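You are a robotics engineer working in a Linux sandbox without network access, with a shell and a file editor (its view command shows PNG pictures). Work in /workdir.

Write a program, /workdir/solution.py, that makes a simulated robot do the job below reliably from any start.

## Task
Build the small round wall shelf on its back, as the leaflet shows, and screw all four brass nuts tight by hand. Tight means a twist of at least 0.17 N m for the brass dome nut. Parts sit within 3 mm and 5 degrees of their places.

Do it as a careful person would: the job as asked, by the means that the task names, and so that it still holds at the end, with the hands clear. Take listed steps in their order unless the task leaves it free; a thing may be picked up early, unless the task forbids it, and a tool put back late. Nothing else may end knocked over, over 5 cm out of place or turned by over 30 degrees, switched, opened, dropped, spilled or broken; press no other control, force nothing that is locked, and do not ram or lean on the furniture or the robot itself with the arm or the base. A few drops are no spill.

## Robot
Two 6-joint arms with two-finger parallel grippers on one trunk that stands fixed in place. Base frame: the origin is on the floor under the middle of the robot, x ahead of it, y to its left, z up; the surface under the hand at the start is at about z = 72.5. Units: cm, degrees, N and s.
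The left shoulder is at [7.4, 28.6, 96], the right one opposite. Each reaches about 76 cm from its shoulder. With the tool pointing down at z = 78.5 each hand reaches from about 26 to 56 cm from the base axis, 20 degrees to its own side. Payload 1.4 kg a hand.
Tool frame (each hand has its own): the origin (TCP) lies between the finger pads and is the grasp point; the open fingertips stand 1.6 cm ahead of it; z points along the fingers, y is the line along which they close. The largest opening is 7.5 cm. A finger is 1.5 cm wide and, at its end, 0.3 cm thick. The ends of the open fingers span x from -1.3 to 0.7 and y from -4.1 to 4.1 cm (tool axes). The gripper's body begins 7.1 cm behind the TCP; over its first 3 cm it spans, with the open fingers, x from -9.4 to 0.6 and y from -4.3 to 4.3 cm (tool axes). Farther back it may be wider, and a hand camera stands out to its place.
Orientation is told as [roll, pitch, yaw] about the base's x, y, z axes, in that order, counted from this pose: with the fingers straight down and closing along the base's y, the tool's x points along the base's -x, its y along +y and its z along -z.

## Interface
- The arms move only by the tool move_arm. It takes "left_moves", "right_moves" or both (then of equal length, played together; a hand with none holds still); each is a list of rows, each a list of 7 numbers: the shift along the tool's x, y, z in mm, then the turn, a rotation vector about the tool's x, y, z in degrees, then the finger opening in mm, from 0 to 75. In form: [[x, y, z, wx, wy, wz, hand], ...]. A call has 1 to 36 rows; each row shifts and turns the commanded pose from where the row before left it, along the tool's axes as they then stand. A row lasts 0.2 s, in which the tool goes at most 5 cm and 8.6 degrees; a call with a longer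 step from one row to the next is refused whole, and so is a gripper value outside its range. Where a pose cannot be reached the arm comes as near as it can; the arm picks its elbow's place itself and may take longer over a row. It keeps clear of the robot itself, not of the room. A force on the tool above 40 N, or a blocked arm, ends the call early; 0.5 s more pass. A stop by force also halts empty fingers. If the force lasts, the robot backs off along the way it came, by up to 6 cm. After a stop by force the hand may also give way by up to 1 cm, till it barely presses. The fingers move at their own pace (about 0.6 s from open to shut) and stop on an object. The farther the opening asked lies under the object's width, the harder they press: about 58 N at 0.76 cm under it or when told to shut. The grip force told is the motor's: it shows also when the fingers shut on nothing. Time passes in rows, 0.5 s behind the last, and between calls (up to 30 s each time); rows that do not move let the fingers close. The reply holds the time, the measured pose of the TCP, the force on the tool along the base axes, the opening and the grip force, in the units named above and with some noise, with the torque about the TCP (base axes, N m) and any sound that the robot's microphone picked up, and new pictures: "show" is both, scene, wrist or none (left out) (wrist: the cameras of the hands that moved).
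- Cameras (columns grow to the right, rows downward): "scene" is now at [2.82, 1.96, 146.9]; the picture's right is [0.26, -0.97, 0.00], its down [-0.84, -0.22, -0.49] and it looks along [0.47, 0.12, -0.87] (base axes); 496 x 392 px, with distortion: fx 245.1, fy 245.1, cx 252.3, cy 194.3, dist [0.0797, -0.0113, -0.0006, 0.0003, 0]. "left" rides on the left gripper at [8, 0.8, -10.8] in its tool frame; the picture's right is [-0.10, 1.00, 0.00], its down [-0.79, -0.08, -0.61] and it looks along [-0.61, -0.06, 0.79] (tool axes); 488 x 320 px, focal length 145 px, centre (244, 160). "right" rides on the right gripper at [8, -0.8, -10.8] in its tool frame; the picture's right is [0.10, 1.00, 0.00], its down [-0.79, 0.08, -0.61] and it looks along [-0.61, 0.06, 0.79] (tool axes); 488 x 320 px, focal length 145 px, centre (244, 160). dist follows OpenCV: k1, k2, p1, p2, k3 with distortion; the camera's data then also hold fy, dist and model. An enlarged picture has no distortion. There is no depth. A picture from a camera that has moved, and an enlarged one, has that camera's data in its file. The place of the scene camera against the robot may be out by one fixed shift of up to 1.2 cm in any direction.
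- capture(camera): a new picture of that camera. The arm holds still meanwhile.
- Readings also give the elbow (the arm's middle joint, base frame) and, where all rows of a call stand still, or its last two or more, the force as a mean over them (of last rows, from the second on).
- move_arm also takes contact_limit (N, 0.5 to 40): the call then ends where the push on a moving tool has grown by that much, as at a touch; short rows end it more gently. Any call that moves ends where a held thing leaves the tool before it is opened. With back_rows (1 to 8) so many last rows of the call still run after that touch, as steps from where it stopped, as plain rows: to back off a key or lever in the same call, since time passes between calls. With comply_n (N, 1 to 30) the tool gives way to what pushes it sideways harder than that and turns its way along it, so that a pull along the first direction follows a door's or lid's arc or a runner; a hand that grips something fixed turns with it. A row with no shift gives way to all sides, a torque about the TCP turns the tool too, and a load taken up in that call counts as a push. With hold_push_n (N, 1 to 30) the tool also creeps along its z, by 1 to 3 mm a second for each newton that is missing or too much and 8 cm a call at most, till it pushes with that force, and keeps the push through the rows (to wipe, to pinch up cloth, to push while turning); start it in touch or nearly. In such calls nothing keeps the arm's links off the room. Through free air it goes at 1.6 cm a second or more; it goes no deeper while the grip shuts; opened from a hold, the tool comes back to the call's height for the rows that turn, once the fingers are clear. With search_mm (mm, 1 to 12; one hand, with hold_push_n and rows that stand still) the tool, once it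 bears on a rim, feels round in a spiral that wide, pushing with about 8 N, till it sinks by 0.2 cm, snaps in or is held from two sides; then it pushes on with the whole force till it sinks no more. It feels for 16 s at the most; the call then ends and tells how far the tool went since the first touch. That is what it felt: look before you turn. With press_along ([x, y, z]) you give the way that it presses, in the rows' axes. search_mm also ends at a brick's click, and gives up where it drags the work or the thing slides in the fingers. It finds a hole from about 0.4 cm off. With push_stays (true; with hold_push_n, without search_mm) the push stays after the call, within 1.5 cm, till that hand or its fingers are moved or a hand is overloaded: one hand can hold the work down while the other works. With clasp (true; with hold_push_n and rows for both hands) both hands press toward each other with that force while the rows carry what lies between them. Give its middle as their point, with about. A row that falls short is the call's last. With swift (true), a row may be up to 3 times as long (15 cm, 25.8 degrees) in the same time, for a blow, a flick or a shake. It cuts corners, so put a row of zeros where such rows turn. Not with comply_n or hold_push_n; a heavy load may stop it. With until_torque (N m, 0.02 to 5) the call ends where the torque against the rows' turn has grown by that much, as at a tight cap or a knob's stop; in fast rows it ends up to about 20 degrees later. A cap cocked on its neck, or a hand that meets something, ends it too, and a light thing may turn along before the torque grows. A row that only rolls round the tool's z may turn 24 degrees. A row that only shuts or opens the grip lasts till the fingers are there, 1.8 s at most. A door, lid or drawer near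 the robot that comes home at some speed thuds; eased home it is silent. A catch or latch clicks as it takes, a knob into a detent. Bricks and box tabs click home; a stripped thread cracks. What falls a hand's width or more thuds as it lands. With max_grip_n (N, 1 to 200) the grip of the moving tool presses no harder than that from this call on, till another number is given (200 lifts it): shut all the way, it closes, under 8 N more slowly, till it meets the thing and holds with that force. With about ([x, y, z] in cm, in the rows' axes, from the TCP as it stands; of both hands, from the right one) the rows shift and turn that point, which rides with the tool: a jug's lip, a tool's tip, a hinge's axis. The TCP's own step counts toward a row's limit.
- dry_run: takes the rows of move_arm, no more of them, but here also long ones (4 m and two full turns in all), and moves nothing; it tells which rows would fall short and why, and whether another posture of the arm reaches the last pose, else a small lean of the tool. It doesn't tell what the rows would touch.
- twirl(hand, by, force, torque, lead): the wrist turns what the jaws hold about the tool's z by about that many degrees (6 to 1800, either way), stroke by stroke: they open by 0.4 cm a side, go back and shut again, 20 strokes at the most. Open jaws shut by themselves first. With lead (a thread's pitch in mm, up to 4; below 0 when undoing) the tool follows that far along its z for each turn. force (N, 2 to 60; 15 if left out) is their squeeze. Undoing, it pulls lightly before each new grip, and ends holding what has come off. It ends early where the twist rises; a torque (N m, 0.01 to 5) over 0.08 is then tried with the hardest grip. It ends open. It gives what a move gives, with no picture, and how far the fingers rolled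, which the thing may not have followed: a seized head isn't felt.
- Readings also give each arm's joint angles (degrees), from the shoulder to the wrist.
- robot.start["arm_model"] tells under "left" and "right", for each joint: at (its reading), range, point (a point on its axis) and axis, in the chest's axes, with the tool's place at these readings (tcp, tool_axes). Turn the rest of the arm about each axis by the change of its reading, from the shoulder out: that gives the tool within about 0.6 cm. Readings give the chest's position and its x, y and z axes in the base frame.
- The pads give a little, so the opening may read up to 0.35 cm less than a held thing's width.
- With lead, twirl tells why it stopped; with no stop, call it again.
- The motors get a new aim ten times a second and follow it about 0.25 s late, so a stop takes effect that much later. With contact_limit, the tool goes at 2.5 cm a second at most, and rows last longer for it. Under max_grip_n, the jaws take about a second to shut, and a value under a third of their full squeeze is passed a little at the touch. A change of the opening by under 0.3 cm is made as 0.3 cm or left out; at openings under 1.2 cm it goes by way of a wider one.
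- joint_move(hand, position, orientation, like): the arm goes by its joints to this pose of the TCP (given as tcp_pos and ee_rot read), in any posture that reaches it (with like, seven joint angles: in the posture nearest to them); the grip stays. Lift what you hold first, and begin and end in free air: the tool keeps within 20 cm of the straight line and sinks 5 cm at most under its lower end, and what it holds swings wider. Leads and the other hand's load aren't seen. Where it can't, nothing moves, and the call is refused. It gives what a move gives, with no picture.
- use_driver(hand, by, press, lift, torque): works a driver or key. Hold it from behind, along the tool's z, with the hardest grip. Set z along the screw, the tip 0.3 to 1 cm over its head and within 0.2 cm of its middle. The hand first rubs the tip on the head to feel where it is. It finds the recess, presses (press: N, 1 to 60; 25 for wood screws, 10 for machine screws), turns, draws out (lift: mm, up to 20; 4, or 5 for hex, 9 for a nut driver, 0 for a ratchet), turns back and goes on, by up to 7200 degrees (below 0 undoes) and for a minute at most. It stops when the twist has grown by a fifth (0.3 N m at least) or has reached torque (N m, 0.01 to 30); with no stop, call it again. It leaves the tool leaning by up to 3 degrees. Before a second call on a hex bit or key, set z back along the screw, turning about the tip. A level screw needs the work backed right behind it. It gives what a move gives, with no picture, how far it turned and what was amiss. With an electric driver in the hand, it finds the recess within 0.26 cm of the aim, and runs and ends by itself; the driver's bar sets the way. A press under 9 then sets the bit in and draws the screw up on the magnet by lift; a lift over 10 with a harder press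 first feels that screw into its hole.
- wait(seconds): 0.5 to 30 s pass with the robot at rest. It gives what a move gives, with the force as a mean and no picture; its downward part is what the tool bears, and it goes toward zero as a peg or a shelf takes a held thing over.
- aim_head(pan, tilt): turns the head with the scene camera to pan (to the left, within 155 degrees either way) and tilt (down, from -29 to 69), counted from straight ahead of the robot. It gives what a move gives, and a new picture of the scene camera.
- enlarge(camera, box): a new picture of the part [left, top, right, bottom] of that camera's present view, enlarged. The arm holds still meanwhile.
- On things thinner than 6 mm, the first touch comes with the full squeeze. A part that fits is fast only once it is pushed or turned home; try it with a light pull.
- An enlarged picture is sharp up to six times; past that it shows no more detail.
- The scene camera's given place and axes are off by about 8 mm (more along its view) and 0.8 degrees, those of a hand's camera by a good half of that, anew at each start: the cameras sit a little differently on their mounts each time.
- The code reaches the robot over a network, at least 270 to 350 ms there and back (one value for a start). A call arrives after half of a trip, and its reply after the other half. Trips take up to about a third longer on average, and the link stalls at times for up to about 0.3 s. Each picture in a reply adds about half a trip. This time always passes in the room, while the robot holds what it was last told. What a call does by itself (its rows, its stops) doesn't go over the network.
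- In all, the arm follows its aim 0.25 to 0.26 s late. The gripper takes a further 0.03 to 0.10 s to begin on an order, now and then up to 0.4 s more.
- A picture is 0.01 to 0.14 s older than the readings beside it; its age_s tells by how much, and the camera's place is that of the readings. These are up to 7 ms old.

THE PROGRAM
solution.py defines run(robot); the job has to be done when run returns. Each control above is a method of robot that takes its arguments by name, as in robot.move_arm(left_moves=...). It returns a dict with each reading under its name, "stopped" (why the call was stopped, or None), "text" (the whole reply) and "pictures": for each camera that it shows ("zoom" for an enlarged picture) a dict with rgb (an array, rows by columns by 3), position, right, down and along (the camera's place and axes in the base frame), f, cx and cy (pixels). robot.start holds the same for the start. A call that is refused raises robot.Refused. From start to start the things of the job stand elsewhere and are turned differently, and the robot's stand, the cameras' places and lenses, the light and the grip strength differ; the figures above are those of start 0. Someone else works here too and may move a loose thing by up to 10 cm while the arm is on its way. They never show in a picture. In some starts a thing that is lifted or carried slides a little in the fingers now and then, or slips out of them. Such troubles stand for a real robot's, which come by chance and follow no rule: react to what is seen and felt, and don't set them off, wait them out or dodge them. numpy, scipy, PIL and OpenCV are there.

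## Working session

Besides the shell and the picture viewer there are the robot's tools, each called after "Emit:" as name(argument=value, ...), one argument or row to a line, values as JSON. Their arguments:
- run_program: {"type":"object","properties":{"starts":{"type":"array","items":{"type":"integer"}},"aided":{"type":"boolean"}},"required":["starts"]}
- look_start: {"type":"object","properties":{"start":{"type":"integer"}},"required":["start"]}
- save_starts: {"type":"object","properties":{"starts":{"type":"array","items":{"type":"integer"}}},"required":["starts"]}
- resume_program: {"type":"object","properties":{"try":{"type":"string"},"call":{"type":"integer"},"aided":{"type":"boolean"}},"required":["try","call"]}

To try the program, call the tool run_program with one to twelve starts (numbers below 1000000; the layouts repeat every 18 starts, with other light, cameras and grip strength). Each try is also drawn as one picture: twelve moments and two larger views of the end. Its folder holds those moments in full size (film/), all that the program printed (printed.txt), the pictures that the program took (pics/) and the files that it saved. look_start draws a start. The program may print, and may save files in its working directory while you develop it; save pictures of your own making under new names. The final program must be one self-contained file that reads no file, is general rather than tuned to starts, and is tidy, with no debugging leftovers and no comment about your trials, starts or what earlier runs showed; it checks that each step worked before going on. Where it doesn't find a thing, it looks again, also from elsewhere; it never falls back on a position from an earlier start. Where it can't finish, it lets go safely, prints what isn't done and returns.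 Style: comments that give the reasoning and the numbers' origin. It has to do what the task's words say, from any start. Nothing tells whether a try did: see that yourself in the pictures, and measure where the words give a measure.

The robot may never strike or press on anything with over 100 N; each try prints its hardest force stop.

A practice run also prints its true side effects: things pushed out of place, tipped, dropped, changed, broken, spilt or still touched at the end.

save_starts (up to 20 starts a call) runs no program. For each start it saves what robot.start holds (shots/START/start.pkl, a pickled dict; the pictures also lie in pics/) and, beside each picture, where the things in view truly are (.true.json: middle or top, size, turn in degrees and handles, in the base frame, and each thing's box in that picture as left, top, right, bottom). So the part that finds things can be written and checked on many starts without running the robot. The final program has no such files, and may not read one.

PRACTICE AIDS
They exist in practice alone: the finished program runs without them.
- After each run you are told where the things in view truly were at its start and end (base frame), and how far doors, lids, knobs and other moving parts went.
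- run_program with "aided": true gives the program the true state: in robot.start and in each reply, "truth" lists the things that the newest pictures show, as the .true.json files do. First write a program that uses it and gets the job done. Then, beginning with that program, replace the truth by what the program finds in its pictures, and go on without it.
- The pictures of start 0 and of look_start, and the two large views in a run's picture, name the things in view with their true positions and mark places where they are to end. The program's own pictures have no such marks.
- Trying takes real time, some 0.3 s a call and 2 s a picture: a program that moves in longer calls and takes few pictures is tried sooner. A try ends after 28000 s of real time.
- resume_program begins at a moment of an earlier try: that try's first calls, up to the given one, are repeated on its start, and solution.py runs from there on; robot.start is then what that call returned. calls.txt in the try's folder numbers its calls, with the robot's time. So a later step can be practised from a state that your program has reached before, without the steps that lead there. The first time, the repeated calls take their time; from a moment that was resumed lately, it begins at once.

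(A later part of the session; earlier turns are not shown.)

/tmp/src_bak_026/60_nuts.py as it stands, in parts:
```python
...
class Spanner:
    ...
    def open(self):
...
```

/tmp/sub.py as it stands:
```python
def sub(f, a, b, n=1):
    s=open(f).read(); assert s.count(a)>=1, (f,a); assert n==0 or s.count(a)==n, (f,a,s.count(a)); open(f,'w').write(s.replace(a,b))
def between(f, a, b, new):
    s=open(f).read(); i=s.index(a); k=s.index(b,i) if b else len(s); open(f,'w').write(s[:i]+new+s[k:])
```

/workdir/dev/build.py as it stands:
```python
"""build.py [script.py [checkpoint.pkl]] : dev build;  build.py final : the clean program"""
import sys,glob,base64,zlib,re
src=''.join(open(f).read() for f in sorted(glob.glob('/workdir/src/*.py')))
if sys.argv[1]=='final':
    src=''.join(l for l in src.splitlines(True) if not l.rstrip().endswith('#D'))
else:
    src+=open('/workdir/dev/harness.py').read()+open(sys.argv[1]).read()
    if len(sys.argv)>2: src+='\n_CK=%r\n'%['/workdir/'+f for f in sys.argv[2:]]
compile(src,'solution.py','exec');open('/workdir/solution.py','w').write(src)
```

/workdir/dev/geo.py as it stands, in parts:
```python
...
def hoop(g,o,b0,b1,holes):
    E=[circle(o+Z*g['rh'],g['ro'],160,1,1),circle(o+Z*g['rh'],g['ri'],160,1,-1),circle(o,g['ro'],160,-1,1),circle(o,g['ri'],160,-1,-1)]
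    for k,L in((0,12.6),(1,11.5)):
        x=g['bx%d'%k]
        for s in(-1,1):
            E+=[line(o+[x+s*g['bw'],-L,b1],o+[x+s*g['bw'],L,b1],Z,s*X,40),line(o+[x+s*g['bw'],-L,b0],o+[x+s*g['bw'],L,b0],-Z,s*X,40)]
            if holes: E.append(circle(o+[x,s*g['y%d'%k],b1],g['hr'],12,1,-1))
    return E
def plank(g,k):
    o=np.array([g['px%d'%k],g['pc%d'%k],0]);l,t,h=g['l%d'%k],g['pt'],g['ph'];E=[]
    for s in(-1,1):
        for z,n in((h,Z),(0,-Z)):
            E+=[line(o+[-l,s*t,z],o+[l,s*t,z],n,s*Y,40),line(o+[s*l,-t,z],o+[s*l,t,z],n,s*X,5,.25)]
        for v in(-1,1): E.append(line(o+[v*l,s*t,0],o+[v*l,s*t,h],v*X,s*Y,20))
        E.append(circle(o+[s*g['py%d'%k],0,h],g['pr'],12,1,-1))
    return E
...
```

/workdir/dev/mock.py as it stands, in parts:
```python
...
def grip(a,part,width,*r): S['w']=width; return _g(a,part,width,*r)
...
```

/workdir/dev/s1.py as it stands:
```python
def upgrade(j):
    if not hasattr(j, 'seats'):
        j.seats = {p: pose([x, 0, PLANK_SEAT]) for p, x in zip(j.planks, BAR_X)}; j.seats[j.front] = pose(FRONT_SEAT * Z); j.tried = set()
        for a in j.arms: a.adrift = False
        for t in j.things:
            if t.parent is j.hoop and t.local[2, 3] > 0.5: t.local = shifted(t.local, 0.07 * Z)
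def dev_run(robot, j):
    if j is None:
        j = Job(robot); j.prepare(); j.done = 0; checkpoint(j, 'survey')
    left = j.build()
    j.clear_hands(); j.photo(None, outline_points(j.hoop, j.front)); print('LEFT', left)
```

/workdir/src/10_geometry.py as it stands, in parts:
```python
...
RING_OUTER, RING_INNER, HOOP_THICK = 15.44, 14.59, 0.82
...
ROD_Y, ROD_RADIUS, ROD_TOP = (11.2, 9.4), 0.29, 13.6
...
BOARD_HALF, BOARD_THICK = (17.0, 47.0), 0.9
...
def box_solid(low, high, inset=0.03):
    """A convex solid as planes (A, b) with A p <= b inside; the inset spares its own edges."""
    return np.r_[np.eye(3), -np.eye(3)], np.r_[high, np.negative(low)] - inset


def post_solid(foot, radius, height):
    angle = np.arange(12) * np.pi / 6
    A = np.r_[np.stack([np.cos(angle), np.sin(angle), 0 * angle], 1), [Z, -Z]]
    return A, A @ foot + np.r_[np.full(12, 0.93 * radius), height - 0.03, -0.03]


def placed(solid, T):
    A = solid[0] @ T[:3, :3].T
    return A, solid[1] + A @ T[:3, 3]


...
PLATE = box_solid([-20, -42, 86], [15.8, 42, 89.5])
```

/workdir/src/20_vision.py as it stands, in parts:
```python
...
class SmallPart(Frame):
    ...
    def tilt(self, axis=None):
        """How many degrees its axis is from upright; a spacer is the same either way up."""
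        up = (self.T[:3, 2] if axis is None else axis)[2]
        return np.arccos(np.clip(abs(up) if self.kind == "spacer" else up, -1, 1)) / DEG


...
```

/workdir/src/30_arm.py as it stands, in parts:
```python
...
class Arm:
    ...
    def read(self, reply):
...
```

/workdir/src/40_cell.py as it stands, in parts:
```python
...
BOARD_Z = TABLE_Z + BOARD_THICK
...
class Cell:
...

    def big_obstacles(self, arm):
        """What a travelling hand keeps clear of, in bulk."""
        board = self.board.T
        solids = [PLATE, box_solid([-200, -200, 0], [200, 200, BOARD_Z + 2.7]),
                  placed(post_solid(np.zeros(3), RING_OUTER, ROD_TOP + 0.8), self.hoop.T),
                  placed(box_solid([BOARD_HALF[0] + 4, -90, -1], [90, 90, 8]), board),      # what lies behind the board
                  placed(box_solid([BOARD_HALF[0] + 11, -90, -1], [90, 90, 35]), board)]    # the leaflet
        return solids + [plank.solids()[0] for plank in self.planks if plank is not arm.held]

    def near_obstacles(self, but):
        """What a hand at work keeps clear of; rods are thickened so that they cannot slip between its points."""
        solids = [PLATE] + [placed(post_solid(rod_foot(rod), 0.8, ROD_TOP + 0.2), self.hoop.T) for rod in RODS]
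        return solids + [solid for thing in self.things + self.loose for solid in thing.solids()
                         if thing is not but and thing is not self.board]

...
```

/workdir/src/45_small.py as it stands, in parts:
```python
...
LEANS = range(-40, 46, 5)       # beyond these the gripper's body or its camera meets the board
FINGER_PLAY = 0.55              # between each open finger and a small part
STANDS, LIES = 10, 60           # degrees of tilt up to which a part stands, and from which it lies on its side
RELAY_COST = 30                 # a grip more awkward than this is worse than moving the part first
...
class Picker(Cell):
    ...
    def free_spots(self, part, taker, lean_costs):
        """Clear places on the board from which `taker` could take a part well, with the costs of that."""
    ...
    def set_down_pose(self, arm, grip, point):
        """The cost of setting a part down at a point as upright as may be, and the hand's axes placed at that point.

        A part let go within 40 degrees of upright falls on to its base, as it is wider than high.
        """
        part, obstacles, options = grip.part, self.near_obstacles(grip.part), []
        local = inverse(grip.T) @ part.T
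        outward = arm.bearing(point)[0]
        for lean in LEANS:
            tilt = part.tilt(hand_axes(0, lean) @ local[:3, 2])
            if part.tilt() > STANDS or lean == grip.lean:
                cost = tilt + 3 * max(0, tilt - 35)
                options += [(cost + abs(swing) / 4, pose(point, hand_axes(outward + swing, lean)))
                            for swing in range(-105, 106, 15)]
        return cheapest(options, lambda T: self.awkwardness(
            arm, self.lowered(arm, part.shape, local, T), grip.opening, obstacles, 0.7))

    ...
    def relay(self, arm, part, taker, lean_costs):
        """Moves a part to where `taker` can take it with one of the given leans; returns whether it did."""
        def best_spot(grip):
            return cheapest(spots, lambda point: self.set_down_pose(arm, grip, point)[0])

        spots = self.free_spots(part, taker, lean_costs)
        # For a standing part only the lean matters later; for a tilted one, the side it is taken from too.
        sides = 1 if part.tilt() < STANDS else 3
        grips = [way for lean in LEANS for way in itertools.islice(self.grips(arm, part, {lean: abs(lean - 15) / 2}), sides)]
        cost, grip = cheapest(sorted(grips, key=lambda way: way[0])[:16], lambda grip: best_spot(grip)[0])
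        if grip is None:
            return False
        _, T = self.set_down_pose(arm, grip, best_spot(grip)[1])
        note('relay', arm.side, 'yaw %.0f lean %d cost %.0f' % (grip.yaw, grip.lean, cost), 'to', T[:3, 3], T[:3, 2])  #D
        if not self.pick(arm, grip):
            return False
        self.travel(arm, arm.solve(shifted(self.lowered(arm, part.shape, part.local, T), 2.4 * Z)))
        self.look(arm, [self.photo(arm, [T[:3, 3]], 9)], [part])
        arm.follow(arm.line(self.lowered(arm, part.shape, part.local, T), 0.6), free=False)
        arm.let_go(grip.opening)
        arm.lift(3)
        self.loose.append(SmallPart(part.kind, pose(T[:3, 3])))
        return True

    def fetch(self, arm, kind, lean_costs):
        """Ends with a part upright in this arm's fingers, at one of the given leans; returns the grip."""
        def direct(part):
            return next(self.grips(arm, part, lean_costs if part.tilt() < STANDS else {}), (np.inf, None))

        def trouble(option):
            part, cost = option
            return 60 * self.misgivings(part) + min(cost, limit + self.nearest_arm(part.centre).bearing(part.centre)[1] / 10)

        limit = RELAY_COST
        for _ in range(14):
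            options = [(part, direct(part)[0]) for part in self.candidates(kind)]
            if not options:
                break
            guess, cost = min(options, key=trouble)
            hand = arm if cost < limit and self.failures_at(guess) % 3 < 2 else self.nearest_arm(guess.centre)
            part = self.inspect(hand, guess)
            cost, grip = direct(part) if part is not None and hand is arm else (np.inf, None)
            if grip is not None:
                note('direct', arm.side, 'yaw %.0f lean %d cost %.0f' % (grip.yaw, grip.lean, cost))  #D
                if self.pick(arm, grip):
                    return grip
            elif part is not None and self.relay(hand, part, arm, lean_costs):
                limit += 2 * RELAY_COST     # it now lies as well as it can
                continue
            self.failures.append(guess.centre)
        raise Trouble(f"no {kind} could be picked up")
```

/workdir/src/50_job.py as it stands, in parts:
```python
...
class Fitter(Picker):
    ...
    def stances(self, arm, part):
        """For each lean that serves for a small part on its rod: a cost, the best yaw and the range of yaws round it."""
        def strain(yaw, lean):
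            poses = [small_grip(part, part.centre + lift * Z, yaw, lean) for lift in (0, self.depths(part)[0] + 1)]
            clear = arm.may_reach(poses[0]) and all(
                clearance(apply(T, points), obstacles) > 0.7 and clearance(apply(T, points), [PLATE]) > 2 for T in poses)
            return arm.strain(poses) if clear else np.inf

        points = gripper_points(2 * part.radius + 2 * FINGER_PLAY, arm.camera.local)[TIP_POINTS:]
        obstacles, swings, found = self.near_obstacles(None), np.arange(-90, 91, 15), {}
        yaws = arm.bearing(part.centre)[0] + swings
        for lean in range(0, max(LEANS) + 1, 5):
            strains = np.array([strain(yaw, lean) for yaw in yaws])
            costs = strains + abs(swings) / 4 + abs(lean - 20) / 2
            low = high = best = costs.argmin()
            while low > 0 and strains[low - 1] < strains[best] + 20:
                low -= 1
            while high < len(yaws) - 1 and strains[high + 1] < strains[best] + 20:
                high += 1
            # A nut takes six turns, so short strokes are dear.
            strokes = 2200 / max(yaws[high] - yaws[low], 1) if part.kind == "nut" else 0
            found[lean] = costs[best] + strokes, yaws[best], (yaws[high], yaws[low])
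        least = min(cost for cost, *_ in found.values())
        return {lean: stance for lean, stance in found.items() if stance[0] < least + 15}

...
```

```bash
cd /workdir && python3 - <<'E'
exec(open('/tmp/sub.py').read())
f='src/50_job.py'
sub(f,'''            # A nut takes six turns, so short strokes are dear.
            strokes = 2200 / max(yaws[high] - yaws[low], 1) if part.kind == "nut" else 0
''','''            # A nut takes six turns, so short strokes are dear; they also show that the arm is cramped.
            strokes = 6 * 360 / max(yaws[high] - yaws[low], 1)
''')
f='src/45_small.py'
sub(f,'''        spots = self.free_spots(part, taker, lean_costs)
        # For a standing part only the lean matters later; for a tilted one, the side it is taken from too.
        sides = 1 if part.tilt() < STANDS else 3
        grips = [way for lean in LEANS for way in itertools.islice(self.grips(arm, part, {lean: abs(lean - 15) / 2}), sides)]
''','''        # A part that does not stand is first stood up within this arm's reach; for that, the side
        # from which it is taken matters as well as the lean.
        stands = part.tilt() < STANDS
        spots = self.free_spots(part, taker, lean_costs) if stands else self.free_spots(part, arm, {EASY_LEAN: 0})
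        grips = [way for lean in LEANS for way in itertools.islice(
            self.grips(arm, part, {lean: abs(lean - EASY_LEAN) / 2}), 1 if stands else 3)]
''')
sub(f,'''            elif part is not None and self.relay(hand, part, arm, lean_costs):
                limit += 2 * RELAY_COST     # it now lies as well as it can
                continue
''','''            elif part is not None:
                stood = part.tilt() < STANDS
                if self.relay(hand, part, arm, lean_costs):
                    limit += 2 * RELAY_COST * stood     # it now lies as well as it can
                    continue
''')
sub(f,'FINGER_PLAY = 0.55 ','EASY_LEAN = 15                  # the hand\'s camera then looks straight at what lies under the fingers\nFINGER_PLAY = 0.55 ')
sub(f,"part, obstacles, options = grip.part, self.near_obstacles(grip.part), []","part, obstacles, options = grip.part, self.near_obstacles(grip.part) + self.beyond_board(), []")
f='src/40_cell.py'
between(f,'    def big_obstacles(self, arm):','    def near_obstacles','''    def beyond_board(self):
        """Where other things stand: low ones behind the board, and the leaflet behind those."""
        return [placed(box_solid([BOARD_HALF[0] + gap, -90, -1], [90, 90, height]), self.board.T)
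                for gap, height in ((4, 8), (11, 35))]

    def big_obstacles(self, arm):
        """What a travelling hand keeps clear of, in bulk."""
        solids = [PLATE, box_solid([-200, -200, 0], [200, 200, BOARD_Z + 2.7]), *self.beyond_board(),
                  placed(post_solid(np.zeros(3), RING_OUTER, ROD_TOP + 0.8), self.hoop.T)]
        return solids + [plank.solids()[0] for plank in self.planks if plank is not arm.held]

''')
E
grep -n "lean - 15" src/*.py
TO=300 python3 -u dev/mock.py 026_start34 direct,relay,TROUBLE > /tmp/m34.txt 2>&1 &
cd /workdir; TO=300 python3 -u dev/mock.py 026_start20 direct,relay,TROUBLE > /tmp/m20.txt 2>&1; wait;  cut -c1-200 /tmp/m34.txt /tmp/m20.txt
```

```text
src/45_small.py:87:        options = [(abs(swing) / 3 + abs(lean - 15) + 6 * lift + 4 * beyond,
src/50_job.py:305:            cost = abs(x) + 3 * abs(y) + 30 * tip + abs(lean - 15) / 2
the long plank 2s
the short plank 2s
   direct right yaw 20 lean 20 cost 0
the far right spacer 5s
   direct right yaw 15 lean 20 cost 0
the near right spacer 8s
   direct left yaw -52 lean 35 cost 11
the far left spacer 10s
   direct left yaw -86 lean 15 cost 24
the near left spacer 12s
the front hoop 18s
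   direct right yaw 8 lean 20 cost 0
the far right nut 22s
   direct right yaw 8 lean 20 cost 0
the near right nut 26s
   direct left yaw -65 lean 35 cost 13
the far left nut 29s
   relay right yaw 345 lean -40 cost 142 to [ 42.31 -26.18  73.4 ] [-0.23  0.6  -0.77]
   relay right yaw 6 lean 15 cost 26 to [ 35.11 -11.78  73.4 ] [ 0.26  0.01 -0.97]
   direct left yaw -40 lean 15 cost 7
the near left nut 44s
the check of the far left nut 44s
the check of the near right nut 44s
the check of the far right nut 44s
LEFT [] least camera room 99
the long plank 4s
the short plank 5s
   direct right yaw -1 lean 30 cost 1
the far right spacer 7s
   direct right yaw 6 lean 20 cost 0
the near right spacer 9s
   relay right yaw -20 lean 30 cost 16 to [ 36.21 -13.67  73.4 ] [ 0.44  0.24 -0.87]
   direct left yaw -55 lean 30 cost 0
the far left spacer 14s
   relay right yaw 93 lean 35 cost 73 to [ 36.23 -16.07  73.4 ] [ 0.21 -0.45 -0.87]
   direct left yaw -57 lean 25 cost 2
the near left spacer 38s
the front hoop 42s
   direct right yaw -8 lean 40 cost 0
the far right nut 46s
   direct right yaw -9 lean 20 cost 0
the near right nut 50s
   relay right yaw -7 lean 15 cost 9 to [ 36.24 -18.47  73.4 ] [ 0.24  0.09 -0.97]
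   direct left yaw -58 lean 30 cost 0
the far left nut 57s
   relay right yaw -5 lean 30 cost 13 to [ 36.21 -13.67  73.4 ] [ 0.44  0.24 -0.87]
   direct left yaw -55 lean 20 cost 0
the near left nut 67s
the check of the far left nut 67s
the check of the near right nut 67s
the check of the far right nut 68s
LEFT [] least camera room 99
```

```bash
cd /workdir && python3 - <<'E'
exec(open('/tmp/sub.py').read())
f='src/45_small.py'
sub(f,"# the hand's camera then looks straight at what lies under the fingers","# puts the wrist above the fingertips, so that a push goes straight down")
sub(f,"abs(lean - 15) + 6 * lift","abs(lean - EASY_LEAN) + 6 * lift")
sub('src/50_job.py',"30 * tip + abs(lean - 15) / 2","30 * tip + abs(lean - EASY_LEAN) / 2")
E
python3 dev/build.py dev/s1.py && python3 -c "import ast;ast.parse(open('/workdir/solution.py').read())" && wc -l solution.py && cp -r src /tmp/src_bak_027
```

```text
2370 solution.py
```

Emit:
run_program(
  starts=[36,37,38,39,40,41,42,45,47,50,51,52],
)

```text
start 36: the program ran to its end; ended at 2807 s after 1567 calls; force stops 1, the hardest at 40 N; side effects: none; picture: runs/027_start36/film.png
truly, at the start (base frame, cm): front hoop middle [45.5, 43.0, 75.6], turned -90.0 degrees; long drilled plank middle [45.5, -18.5, 78.4], turned 180.0 degrees; short drilled plank middle [45.5, -12.0, 78.4], turned 180.0 degrees; white spacer middle [32.6, -21.6, 73.9], turned 126.0 degrees; white spacer middle [55.9, -26.4, 73.9], turned 21.0 degrees; brass dome nut middle [37.8, -23.6, 74.2], turned 25.0 degrees; brass dome nut middle [42.0, -30.5, 74.2], turned 90.0 degrees; brass dome nut middle [49.0, -30.5, 74.2], turned 90.0 degrees; brass dome nut middle [56.0, -30.5, 74.2], turned 90.0 degrees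; back hoop middle [45.5, 9.0, 80.2], turned -90.0 degrees; hoop shelf job board middle [45.5, 13.0, 74.0], turned -90.0 degrees
truly, at the end (base frame, cm): front hoop middle [46.2, 9.3, 85.7], turned -95.0 degrees; long drilled plank middle [51.3, 9.0, 79.3], turned -95.0 degrees; short drilled plank middle [39.3, 10.0, 79.3], turned -95.0 degrees; white spacer middle [52.2, 20.0, 84.8], turned -180.0 degrees; white spacer middle [38.5, 0.6, 84.8], turned 59.0 degrees; white spacer middle [40.1, 19.3, 84.8], turned -92.0 degrees; white spacer middle [50.3, -2.3, 84.8], turned 35.0 degrees; brass dome nut middle [52.2, 20.1, 87.0], turned 144.0 degrees; brass dome nut middle [40.1, 19.3, 87.0], turned -125.0 degrees; brass dome nut middle [38.6, 0.5, 87.0], turned -151.0 degrees; brass dome nut middle [50.4, -2.2, 87.0], turned -28.0 degrees
LEFT []

start 37: the program ran to its end; ended at 5114 s after 2385 calls; force stops 0; side effects: club tee was pushed out of place; picture: runs/027_start37/film.png
truly, at the start (base frame, cm): front hoop middle [50.5, 38.0, 75.6], turned -90.0 degrees; long drilled plank middle [50.5, -23.5, 78.4], turned 180.0 degrees; short drilled plank middle [50.5, -17.0, 78.4], turned 180.0 degrees; white spacer middle [34.3, -35.4, 73.9], turned 166.0 degrees; white spacer middle [39.9, -27.5, 73.9], turned -7.0 degrees; brass dome nut middle [41.4, -33.5, 74.2], turned -86.0 degrees; brass dome nut middle [49.7, -35.2, 74.2], turned -176.0 degrees; brass dome nut middle [54.0, -35.5, 74.2], turned 90.0 degrees; brass dome nut middle [60.7, -33.7, 74.2], turned 61.0 degrees; back hoop middle [50.5, 4.0, 80.2], turned -90.0 degrees; hoop shelf job board middle [50.5, 8.0, 74.0], turned -90.0 degrees
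truly, at the end (base frame, cm): front hoop middle [71.0, 7.2, 85.6], turned -13.0 degrees; long drilled plank middle [71.9, 12.1, 79.1], turned -13.0 degrees; short drilled plank middle [69.1, 0.5, 79.2], turned -13.0 degrees; white spacer middle [61.1, 14.7, 85.0], turned -3.0 degrees; white spacer middle [60.3, 2.6, 85.1], turned 101.0 degrees; brass dome nut middle [78.6, -1.7, 86.6], turned 105.0 degrees; brass dome nut middle [57.7, 9.7, 74.2], turned -95.0 degrees; brass dome nut middle [61.2, 14.6, 87.3], turned -95.0 degrees; back hoop middle [70.8, 7.2, 80.1], turned -13.0 degrees; hoop shelf job board middle [50.7, 8.0, 74.0], turned -90.0 degrees; orange t-shirt middle [89.1, -0.9, 75.5], its own corners (two of the hem, then the upper outer ends) [[82.8, 1.8, 72.6], [88.7, -1.3, 72.6], [85.4, -12.1, 72.6], [89.8, 9.4, 72.6]], the middle of its top edge [93.4, -8.0, 72.9], 20% lying open; hoop shelf leaflet middle [93.7, 37.2, 85.8], turned -88.0 degrees; checked duster middle [81.5, -27.7, 74.6], its own corners [[79.1, -29.3, 72.6], [84.2, -19.0, 72.6], [84.1, -23.6, 76.9], [72.9, -38.7, 72.6]], 21% lying open
part or the back hoop is not where it was
the far left nut: the part or the back hoop is not where it was
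the far left nut: a big part is not to be found
the far left nut: a big part is not to be found
the near left nut: the part or the back hoop is not where it was
the near left nut: no nut could be picked up
Traceback (most recent call last):
  File "solution.py", line 2358, in run
    try: dev_run(_R, job)
         ~~~~~~~^^^^^^^^^
  File "solution.py", line 2369, in dev_run
    left = j.build()
  File "solution.py", line 2276, in build
    while steps and self.attempt(*steps[0]):
                    ~~~~~~~~~~~~^^^^^^^^^^^
  File "solution.py", line 2265, in attempt
    action(*arguments)
    ~~~~~~^^^^^^^^^^^^
  File "solution.py", line 2210, in fit_nut
    lean = self.fetch_for(arm, "nut", stances)
  File "solution.py", line 2025, in fetch_for
    return self.fetch(arm, kind, {lean: stance[0] - least for lean, stance in stances.items()}).lean
           ~~~~~~~~~~^^^^^^^^^^^^^^^^^^^^^^^^^^^^^^^^^^^^^^^^^^^^^^^^^^^^^^^^^^^^^^^^^^^^^^^^^^
  File "solution.py", line 1616, in fetch
    options = [(part, direct(part)[0]) for part in self.candidates(kind)]
                                                   ~~~~~~~~~~~~~~~^^^^^^
  File "solution.py", line 1490, in candidates
    for _ in self.searches():
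             ~~~~~~~~~~~~~^^
  File "solution.py", line 1482, in searches
    self.look(arm, [picture])
    ~~~~~~~~~^^^^^^^^^^^^^^^^
  File "solution.py", line 1131, in look
    result = fit(pictures, bodies, free, self.things, coarse or wider > 1)
  File "solution.py", line 2335, in fit
    r = _fit(pictures, bodies, free, others, coarse)
  File "solution.py", line 571, in fit
    coarse_fit(pictures, bodies, free, others)
    ~~~~~~~~~~^^^^^^^^^^^^^^^^^^^^^^^^^^^^^^^^
  File "solution.py", line 546, in coarse_fit
    twists = mean + random.standard_normal((900, len(mean))) @ np.linalg.cholesky(cov).T
                                                               ~~~~~~~~~~~~~~~~~~^^^^^
numpy.linalg.LinAlgError: Matrix is not positive definite

start 38: the program ran to its end; ended at 2568 s after 1597 calls; force stops 0; side effects: none; picture: runs/027_start38/film.png
truly, at the start (base frame, cm): front hoop middle [50.5, 38.0, 75.6], turned -90.0 degrees; long drilled plank middle [50.5, -23.5, 78.4], turned 180.0 degrees; short drilled plank middle [50.5, -17.0, 78.4], turned 180.0 degrees; white spacer middle [42.3, -30.8, 73.9], turned 126.0 degrees; white spacer middle [31.9, -25.1, 73.2], turned -87.0 degrees; white spacer middle [39.5, -26.5, 73.9], turned 134.0 degrees; brass dome nut middle [40.0, -35.5, 74.2], turned 90.0 degrees; brass dome nut middle [47.0, -35.5, 74.2], turned 90.0 degrees; brass dome nut middle [54.0, -35.5, 74.2], turned 90.0 degrees; brass dome nut middle [58.7, -34.7, 74.2], turned -133.0 degrees; back hoop middle [50.5, 4.0, 80.2], turned -90.0 degrees; hoop shelf job board middle [50.5, 8.0, 74.0], turned -90.0 degrees
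truly, at the end (base frame, cm): front hoop middle [58.6, 4.7, 85.7], turned -101.0 degrees; long drilled plank middle [63.4, 3.8, 79.3], turned -101.0 degrees; short drilled plank middle [51.6, 6.1, 79.3], turned -101.0 degrees; white spacer middle [50.0, -3.2, 84.8], turned 145.0 degrees; white spacer middle [53.5, 15.2, 84.8], turned 38.0 degrees; white spacer middle [65.5, 14.8, 84.8], turned 174.0 degrees; white spacer middle [61.4, -7.2, 84.8], turned 100.0 degrees; brass dome nut middle [41.7, -28.4, 74.2], turned 91.0 degrees; brass dome nut middle [47.4, -35.6, 74.2], turned 90.0 degrees; brass dome nut middle [61.4, -7.2, 87.3], turned -123.0 degrees; brass dome nut middle [59.1, -34.8, 74.2], turned -133.0 degrees
the near left spacer: it does not slide down
the near left spacer: it does not slide down
the far right nut: the nut is stuck above the hoop
the far right nut: the part or the back hoop is not where it was
the far right nut: the part or the back hoop is not where it was
the far right nut: the part or the back hoop is not where it was
the far right nut: the nut is stuck above the hoop
the far right nut: the part or the back hoop is not where it was
LEFT ['the far right nut', 'the near right nut', 'the far left nut', 'the near left nut', 'the check of the far left nut', 'the check of the near right nut', 'the check of the far right nut']

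start 39: the program ran to its end; ended at 2840 s after 1521 calls; force stops 0; side effects: none; picture: runs/027_start39/film.png
truly, at the start (base frame, cm): front hoop middle [40.5, 38.0, 75.6], turned -90.0 degrees; long drilled plank middle [40.5, -23.5, 78.4], turned -180.0 degrees; short drilled plank middle [40.5, -17.0, 78.4], turned -180.0 degrees; white spacer middle [26.1, -36.5, 73.9], turned 71.0 degrees; white spacer middle [22.6, -31.2, 73.2], turned 93.0 degrees; white spacer middle [34.7, -28.8, 73.9], turned 112.0 degrees; brass dome nut middle [30.0, -35.5, 74.2], turned 90.0 degrees; brass dome nut middle [36.3, -33.5, 74.2], turned 148.0 degrees; brass dome nut middle [44.0, -35.5, 74.2], turned 90.0 degrees; brass dome nut middle [51.0, -35.5, 74.2], turned 90.0 degrees; back hoop middle [40.5, 4.0, 80.2], turned -90.0 degrees; hoop shelf job board middle [40.5, 8.0, 74.0], turned -90.0 degrees
truly, at the end (base frame, cm): front hoop middle [40.8, 3.5, 85.7], turned -93.0 degrees; long drilled plank middle [45.8, 3.3, 79.3], turned -92.0 degrees; short drilled plank middle [33.8, 3.8, 79.3], turned -92.0 degrees; white spacer middle [45.4, -7.8, 84.8], turned -3.0 degrees; white spacer middle [46.2, 14.6, 84.8], turned -140.0 degrees; white spacer middle [34.2, 13.2, 84.8], turned 74.0 degrees; white spacer middle [33.4, -5.6, 84.8], turned 151.0 degrees; brass dome nut middle [34.2, 13.2, 87.1], turned 112.0 degrees; brass dome nut middle [33.5, -5.6, 87.0], turned -85.0 degrees; brass dome nut middle [46.2, 14.6, 87.0], turned -133.0 degrees; brass dome nut middle [45.4, -7.8, 87.0], turned -160.0 degrees
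LEFT []

start 40: the program ran to its end; ended at 3054 s after 1594 calls; force stops 2, the hardest at 44 N; side effects: none; picture: runs/027_start40/film.png
truly, at the start (base frame, cm): front hoop middle [35.5, 43.0, 75.6], turned -90.0 degrees; long drilled plank middle [35.5, -18.5, 78.4], turned 180.0 degrees; short drilled plank middle [35.5, -12.0, 78.4], turned 180.0 degrees; white spacer middle [28.9, -24.6, 73.9], turned 67.0 degrees; white spacer middle [25.2, -23.3, 73.9], turned 180.0 degrees; white spacer middle [36.0, -25.3, 73.9], turned 101.0 degrees; white spacer middle [35.1, -21.6, 73.9], turned -82.0 degrees; brass dome nut middle [21.0, -25.2, 74.2], turned -130.0 degrees; brass dome nut middle [27.8, -31.3, 74.2], turned 164.0 degrees; brass dome nut middle [39.0, -30.5, 74.2], turned 90.0 degrees; brass dome nut middle [46.0, -30.5, 74.2], turned 90.0 degrees; back hoop middle [35.5, 9.0, 80.2], turned -90.0 degrees; hoop shelf job board middle [35.5, 13.0, 74.0], turned -90.0 degrees; checked duster middle [66.5, -22.7, 74.6], its own corners [[64.1, -24.3, 72.6], [69.2, -14.0, 72.6], [69.1, -18.6, 76.9], [57.9, -33.7, 72.6]], 21% lying open
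truly, at the end (base frame, cm): front hoop middle [36.8, 20.8, 85.7], turned -57.0 degrees; long drilled plank middle [41.0, 23.5, 79.3], turned -57.0 degrees; short drilled plank middle [30.9, 17.0, 79.3], turned -57.0 degrees; white spacer middle [25.9, 24.9, 84.8], turned 50.0 degrees; white spacer middle [35.0, 32.9, 84.8], turned -93.0 degrees; white spacer middle [47.1, 14.1, 84.8], turned 145.0 degrees; white spacer middle [36.0, 9.1, 84.8], turned 121.0 degrees; brass dome nut middle [25.9, 24.9, 87.0], turned 6.0 degrees; brass dome nut middle [35.0, 32.9, 87.0], turned -21.0 degrees; brass dome nut middle [36.1, 9.1, 87.0], turned -110.0 degrees; brass dome nut middle [47.1, 14.1, 87.0], turned -125.0 degrees
the far left nut: the fingers miss the nut
the far left nut: the fingers miss the nut
the near left nut: the part or the back hoop is not where it was
the check of the far right nut: a place is out of the right arm's reach
the check of the far right nut: a place is out of the right arm's reach
the check of the far right nut: a place is out of the right arm's reach
the check of the far right nut: a place is out of the right arm's reach
the check of the far right nut: a place is out of the right arm's reach
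the check of the far right nut: a place is out of the right arm's reach
LEFT ['the check of the far right nut']

start 41: the program ran to its end; ended at 3728 s after 2102 calls; force stops 0; side effects: none; picture: runs/027_start41/film.png
truly, at the start (base frame, cm): front hoop middle [40.5, 43.0, 75.6], turned -90.0 degrees; long drilled plank middle [40.5, -18.5, 78.4], turned 180.0 degrees; short drilled plank middle [40.5, -12.0, 78.4], turned 180.0 degrees; white spacer middle [38.5, -21.8, 73.9], turned 164.0 degrees; white spacer middle [55.2, -25.6, 73.9], turned 83.0 degrees; white spacer middle [34.9, -22.2, 73.9], turned 129.0 degrees; white spacer middle [32.6, -31.4, 73.9], turned 113.0 degrees; brass dome nut middle [26.4, -24.4, 74.2], turned 126.0 degrees; brass dome nut middle [38.9, -26.5, 74.2], turned 107.0 degrees; brass dome nut middle [44.0, -30.5, 74.2], turned 90.0 degrees; brass dome nut middle [51.0, -30.5, 74.2], turned 90.0 degrees; back hoop middle [40.5, 9.0, 80.2], turned -90.0 degrees; hoop shelf job board middle [40.5, 13.0, 74.0], turned -90.0 degrees; checked duster middle [71.5, -22.7, 74.6], its own corners [[69.1, -24.3, 72.6], [74.2, -14.0, 72.6], [74.1, -18.6, 76.9], [62.9, -33.7, 72.6]], 21% lying open
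truly, at the end (base frame, cm): front hoop middle [31.8, 5.4, 85.7], turned -42.0 degrees; long drilled plank middle [35.1, 9.0, 79.3], turned -42.0 degrees; short drilled plank middle [27.1, 0.1, 79.3], turned -42.0 degrees; white spacer middle [34.1, -6.2, 84.8], turned -106.0 degrees; white spacer middle [43.4, 1.6, 84.8], turned 155.0 degrees; white spacer middle [26.9, 16.6, 84.8], turned -75.0 degrees; brass dome nut middle [20.1, 6.5, 87.0], turned 50.0 degrees; brass dome nut middle [26.8, 16.6, 87.0], turned -141.0 degrees; brass dome nut middle [34.1, -6.1, 87.0], turned -148.0 degrees; brass dome nut middle [43.5, 1.6, 87.0], turned -106.0 degrees
the near right spacer: it does not slide down
the far right nut: the part or the back hoop is not where it was
LEFT []

start 42: the program ran to its end; ended at 1875 s after 1107 calls; force stops 1, the hardest at 40 N; side effects: none; picture: runs/027_start42/film.png
truly, at the start (base frame, cm): front hoop middle [50.5, 43.0, 75.6], turned -90.0 degrees; long drilled plank middle [50.5, -18.5, 78.4], turned 180.0 degrees; short drilled plank middle [50.5, -12.0, 78.4], turned 180.0 degrees; white spacer middle [32.3, -19.4, 73.0], turned -117.0 degrees; brass dome nut middle [34.0, -29.2, 74.2], turned 14.0 degrees; brass dome nut middle [47.2, -25.4, 74.2], turned 84.0 degrees; brass dome nut middle [54.0, -30.5, 74.2], turned 90.0 degrees; brass dome nut middle [61.0, -30.5, 74.2], turned 90.0 degrees; back hoop middle [50.5, 9.0, 80.2], turned -90.0 degrees; hoop shelf job board middle [50.5, 13.0, 74.0], turned -90.0 degrees
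truly, at the end (base frame, cm): front hoop middle [58.9, 11.4, 85.8], turned -108.0 degrees; long drilled plank middle [63.6, 9.8, 79.3], turned -107.0 degrees; short drilled plank middle [52.2, 13.6, 79.3], turned -108.0 degrees; white spacer middle [60.2, -0.8, 84.8], turned -39.0 degrees; white spacer middle [67.1, 20.5, 84.8], turned 76.0 degrees; white spacer middle [49.3, 4.6, 84.8], turned 94.0 degrees; white spacer middle [55.0, 22.5, 84.8], turned 98.0 degrees; brass dome nut middle [34.1, -29.2, 74.2], turned 14.0 degrees; brass dome nut middle [47.3, -25.4, 74.2], turned 84.0 degrees; brass dome nut middle [54.1, -30.5, 74.2], turned 90.0 degrees; brass dome nut middle [60.3, -0.8, 87.1], turned 32.0 degrees
the far right nut: the part or the back hoop is not where it was
the far right nut: the fingers miss the nut
the far right nut: the fingers miss the nut
the far right nut: the fingers miss the nut
the far right nut: the fingers miss the nut
the far right nut: the part or the back hoop is not where it was
LEFT ['the far right nut', 'the near right nut', 'the far left nut', 'the near left nut', 'the check of the far left nut', 'the check of the near right nut', 'the check of the far right nut']

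start 45: the program ran to its end; ended at 2153 s after 1131 calls; force stops 0; side effects: club tee was pushed out of place; picture: runs/027_start45/film.png
truly, at the start (base frame, cm): front hoop middle [45.5, 38.0, 75.6], turned -90.0 degrees; long drilled plank middle [45.5, -23.5, 78.4], turned 180.0 degrees; short drilled plank middle [45.5, -17.0, 78.4], turned 180.0 degrees; white spacer middle [46.1, -30.6, 73.9], turned -178.0 degrees; white spacer middle [40.5, -30.0, 73.9], turned 38.0 degrees; brass dome nut middle [33.9, -28.9, 74.2], turned -109.0 degrees; brass dome nut middle [38.7, -35.9, 74.2], turned -58.0 degrees; brass dome nut middle [49.0, -35.5, 74.2], turned 90.0 degrees; brass dome nut middle [56.0, -35.5, 74.2], turned 90.0 degrees; back hoop middle [45.5, 4.0, 80.2], turned -90.0 degrees; hoop shelf job board middle [45.5, 8.0, 74.0], turned -90.0 degrees
truly, at the end (base frame, cm): front hoop middle [62.5, 6.9, 85.7], turned -3.0 degrees; long drilled plank middle [62.6, 12.0, 79.3], turned -3.0 degrees; short drilled plank middle [62.1, -0.1, 79.3], turned -3.0 degrees; brass dome nut middle [34.0, -28.9, 74.2], turned -109.0 degrees; brass dome nut middle [51.6, 12.5, 87.5], turned -32.0 degrees; brass dome nut middle [71.6, -0.6, 86.9], turned -42.0 degrees; brass dome nut middle [74.0, 11.3, 86.8], turned -79.0 degrees
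the far left nut: the part or the back hoop is not where it was
the far left nut: a big part is not to be found
the far left nut: a big part is not to be found
the far left nut: a big part is not to be found
the far left nut: a big part is not to be found
the far left nut: a big part is not to be found
LEFT ['the far left nut', 'the near left nut', 'the check of the far left nut', 'the check of the near right nut', 'the check of the far right nut']

start 47: the program ran to its end; ended at 2857 s after 1541 calls; force stops 0; side effects: none; picture: runs/027_start47/film.png
truly, at the start (base frame, cm): front hoop middle [35.5, 33.0, 75.6], turned -90.0 degrees; long drilled plank middle [35.5, -28.5, 78.4], turned 180.0 degrees; short drilled plank middle [35.5, -22.0, 78.4], turned 180.0 degrees; white spacer middle [20.2, -32.1, 73.9], turned 100.0 degrees; white spacer middle [36.4, -32.8, 73.9], turned -104.0 degrees; white spacer middle [51.5, -36.4, 73.9], turned 5.0 degrees; brass dome nut middle [27.5, -37.4, 74.2], turned -79.0 degrees; brass dome nut middle [32.0, -40.5, 74.2], turned 90.0 degrees; brass dome nut middle [38.1, -40.6, 74.2], turned -123.0 degrees; brass dome nut middle [42.8, -39.5, 74.2], turned -176.0 degrees; back hoop middle [35.5, -1.0, 80.2], turned -90.0 degrees; hoop shelf job board middle [35.5, 3.0, 74.0], turned -90.0 degrees; orange t-shirt middle [66.8, -7.6, 75.7], its own corners (two of the hem, then the upper outer ends) [[58.9, -8.0, 72.6], [66.1, -7.2, 72.6], [71.7, -17.4, 72.6], [61.3, 0.1, 72.6]], the middle of its top edge [75.2, -9.8, 73.0], 21% lying open
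truly, at the end (base frame, cm): front hoop middle [35.2, -1.4, 85.7], turned -89.0 degrees; long drilled plank middle [40.1, -1.3, 79.3], turned -89.0 degrees; short drilled plank middle [28.3, -1.4, 79.3], turned -89.0 degrees; white spacer middle [28.0, 7.8, 84.8], turned 41.0 degrees; white spacer middle [40.1, 9.9, 84.8], turned 147.0 degrees; white spacer middle [28.3, -10.9, 84.8], turned -23.0 degrees; white spacer middle [40.4, -12.5, 84.8], turned 52.0 degrees; brass dome nut middle [28.0, 7.9, 87.0], turned -63.0 degrees; brass dome nut middle [40.0, 9.9, 87.0], turned -96.0 degrees; brass dome nut middle [40.4, -12.5, 87.0], turned -22.0 degrees; brass dome nut middle [28.4, -10.9, 87.0], turned -40.0 degrees; dragonfly plaque middle [47.5, 80.0, 76.9], turned -94.0 degrees
the far left nut: the nut is stuck above the hoop
LEFT []

start 50: the program ran to its end; ended at 3082 s after 1676 calls; force stops 0; side effects: none; picture: runs/027_start50/film.png
truly, at the start (base frame, cm): front hoop middle [45.5, 33.0, 75.6], turned -90.0 degrees; long drilled plank middle [45.5, -28.5, 78.4], turned -180.0 degrees; short drilled plank middle [45.5, -22.0, 78.4], turned -180.0 degrees; brass dome nut middle [34.0, -41.0, 74.2], turned 133.0 degrees; brass dome nut middle [42.0, -40.5, 74.2], turned 90.0 degrees; brass dome nut middle [49.0, -40.5, 74.2], turned 90.0 degrees; brass dome nut middle [56.0, -40.5, 74.2], turned 90.0 degrees; back hoop middle [45.5, -1.0, 80.2], turned -90.0 degrees; hoop shelf job board middle [45.5, 3.0, 74.0], turned -90.0 degrees
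truly, at the end (base frame, cm): front hoop middle [34.6, -5.3, 85.7], turned -16.0 degrees; long drilled plank middle [36.0, -0.5, 79.3], turned -16.0 degrees; short drilled plank middle [32.6, -12.0, 79.3], turned -16.0 degrees; brass dome nut middle [23.6, -9.3, 87.0], turned -67.0 degrees; brass dome nut middle [25.3, 2.7, 87.0], turned -109.0 degrees; brass dome nut middle [46.7, -3.7, 87.0], turned -125.0 degrees; brass dome nut middle [41.6, -14.7, 87.0], turned -153.0 degrees
the far right nut: the part or the back hoop is not where it was
the far right nut: the nut is stuck above the hoop
the far right nut: the part or the back hoop is not where it was
the far right nut: the part or the back hoop is not where it was
the far right nut: the part or the back hoop is not where it was
the far left nut: a part slipped out of the fingers
the check of the far right nut: the part or the back hoop is not where it was
LEFT []

start 51: the program ran to its end; ended at 4227 s after 1700 calls; force stops 5, the hardest at 45 N; side effects: club tee was pushed out of place; picture: runs/027_start51/film.png
truly, at the start (base frame, cm): front hoop middle [35.5, 38.0, 75.6], turned -90.0 degrees; long drilled plank middle [35.5, -23.5, 78.4], turned 180.0 degrees; short drilled plank middle [35.5, -17.0, 78.4], turned 180.0 degrees; white spacer middle [26.3, -33.4, 73.9], turned -149.0 degrees; white spacer middle [35.5, -29.8, 73.9], turned 173.0 degrees; white spacer middle [23.3, -29.6, 73.9], turned 13.0 degrees; brass dome nut middle [21.0, -37.0, 74.2], turned -70.0 degrees; brass dome nut middle [32.0, -35.5, 74.2], turned 90.0 degrees; brass dome nut middle [39.0, -35.5, 74.2], turned 90.0 degrees; brass dome nut middle [43.8, -34.9, 74.2], turned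 -70.0 degrees; back hoop middle [35.5, 4.0, 80.2], turned -90.0 degrees; hoop shelf job board middle [35.5, 8.0, 74.0], turned -90.0 degrees; orange t-shirt middle [66.8, -2.6, 75.7], its own corners (two of the hem, then the upper outer ends) [[58.9, -3.0, 72.6], [66.1, -2.2, 72.6], [71.7, -12.4, 72.6], [61.3, 5.1, 72.6]], the middle of its top edge [75.2, -4.8, 73.0], 21% lying open
truly, at the end (base frame, cm): front hoop middle [55.8, 7.7, 85.6], turned -58.0 degrees; long drilled plank middle [59.8, 10.3, 79.1], turned -59.0 degrees; short drilled plank middle [49.5, 4.0, 79.4], turned -58.0 degrees; white spacer middle [54.1, 19.8, 84.7], turned -6.0 degrees; white spacer middle [65.9, 0.8, 84.4], turned -122.0 degrees; white spacer middle [44.8, 12.1, 85.0], turned 71.0 degrees; white spacer middle [54.7, -4.0, 84.7], turned 19.0 degrees; brass dome nut middle [28.7, -4.8, 74.2], turned 135.0 degrees; brass dome nut middle [25.7, -10.0, 74.2], turned -163.0 degrees; brass dome nut middle [54.7, -4.0, 87.0], turned -98.0 degrees; brass dome nut middle [65.9, 0.7, 86.6], turned 102.0 degrees; dragonfly plaque middle [47.5, 85.0, 76.9], turned -94.0 degrees
the far left nut: no nut could be picked up
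the far left nut: no nut could be picked up
the far left nut: no nut could be picked up
the far left nut: the left arm was stopped on its way
the far left nut: the part or the back hoop is not where it was
the far left nut: the part or the back hoop is not where it was
LEFT ['the far left nut', 'the near left nut', 'the check of the far left nut', 'the check of the near right nut', 'the check of the far right nut']

start 52: the program ran to its end; ended at 1127 s after 650 calls; force stops 0; side effects: none; picture: runs/027_start52/film.png
truly, at the start (base frame, cm): front hoop middle [35.5, 48.0, 75.6], turned -90.0 degrees; long drilled plank middle [35.5, -13.5, 78.4], turned -180.0 degrees; short drilled plank middle [35.5, -7.0, 78.4], turned -180.0 degrees; white spacer middle [35.9, -19.2, 73.9], turned 83.0 degrees; white spacer middle [22.3, -16.6, 73.9], turned -66.0 degrees; white spacer middle [45.3, -16.6, 73.9], turned -116.0 degrees; white spacer middle [43.8, -20.2, 73.9], turned -87.0 degrees; brass dome nut middle [17.7, -20.3, 73.9], turned -25.0 degrees; brass dome nut middle [32.0, -25.5, 74.2], turned 90.0 degrees; brass dome nut middle [39.0, -25.5, 74.2], turned 90.0 degrees; brass dome nut middle [45.6, -24.2, 74.2], turned 126.0 degrees; back hoop middle [35.5, 14.0, 80.2], turned -90.0 degrees; hoop shelf job board middle [35.5, 18.0, 74.0], turned -90.0 degrees; checked duster middle [66.5, -17.7, 74.6], its own corners [[64.1, -19.3, 72.6], [69.2, -9.0, 72.6], [69.1, -13.6, 76.9], [57.9, -28.7, 72.6]], 21% lying open; orange t-shirt middle [66.8, 7.4, 75.7], its own corners (two of the hem, then the upper outer ends) [[58.9, 7.0, 72.6], [66.1, 7.8, 72.6], [71.7, -2.4, 72.6], [61.3, 15.1, 72.6]], the middle of its top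 edge [75.2, 5.2, 73.0], 21% lying open
truly, at the end (base frame, cm): front hoop middle [32.1, 10.6, 85.7], turned -46.0 degrees; long drilled plank middle [35.6, 14.0, 79.3], turned -46.0 degrees; short drilled plank middle [27.0, 5.7, 79.3], turned -46.0 degrees; white spacer middle [33.5, -1.0, 84.8], turned 166.0 degrees; white spacer middle [20.5, 12.5, 84.8], turned 32.0 degrees; white spacer middle [43.4, 6.0, 84.8], turned -15.0 degrees; brass dome nut middle [17.7, -20.2, 73.9], turned -27.0 degrees; brass dome nut middle [32.0, -25.5, 74.2], turned 90.0 degrees; brass dome nut middle [39.0, -25.5, 74.2], turned 90.0 degrees; brass dome nut middle [43.4, 6.0, 87.2], turned 48.0 degrees; checked duster middle [66.5, -17.7, 74.6], its own corners [[64.1, -19.3, 72.6], [69.2, -9.0, 72.6], [69.1, -13.6, 76.9], [57.9, -28.7, 72.6]], 21% lying open
the far right nut: the part or the back hoop is not where it was
the far right nut: the part or the back hoop is not where it was
the far right nut: the part or the back hoop is not where it was
the far right nut: the right arm was stopped on its way
the far right nut: the right arm was stopped on its way
the far right nut: the right arm was stopped on its way
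Traceback (most recent call last):
  File "solution.py", line 2358, in run
    try: dev_run(_R, job)
         ~~~~~~~^^^^^^^^^
  File "solution.py", line 2370, in dev_run
    j.clear_hands(); j.photo(None, outline_points(j.hoop, j.front)); print('LEFT', left)
    ~~~~~~~~~~~~~^^
  File "solution.py", line 2241, in clear_hands
    self.park(arm)
    ~~~~~~~~~^^^^^
  File "solution.py", line 1359, in park
    self.travel(arm, PARKED)
    ~~~~~~~~~~~^^^^^^^^^^^^^
  File "solution.py", line 1355, in travel
    raise Trouble(f"the {arm.side} arm was stopped on its way")
<run_path>.Trouble: the right arm was stopped on its way
```

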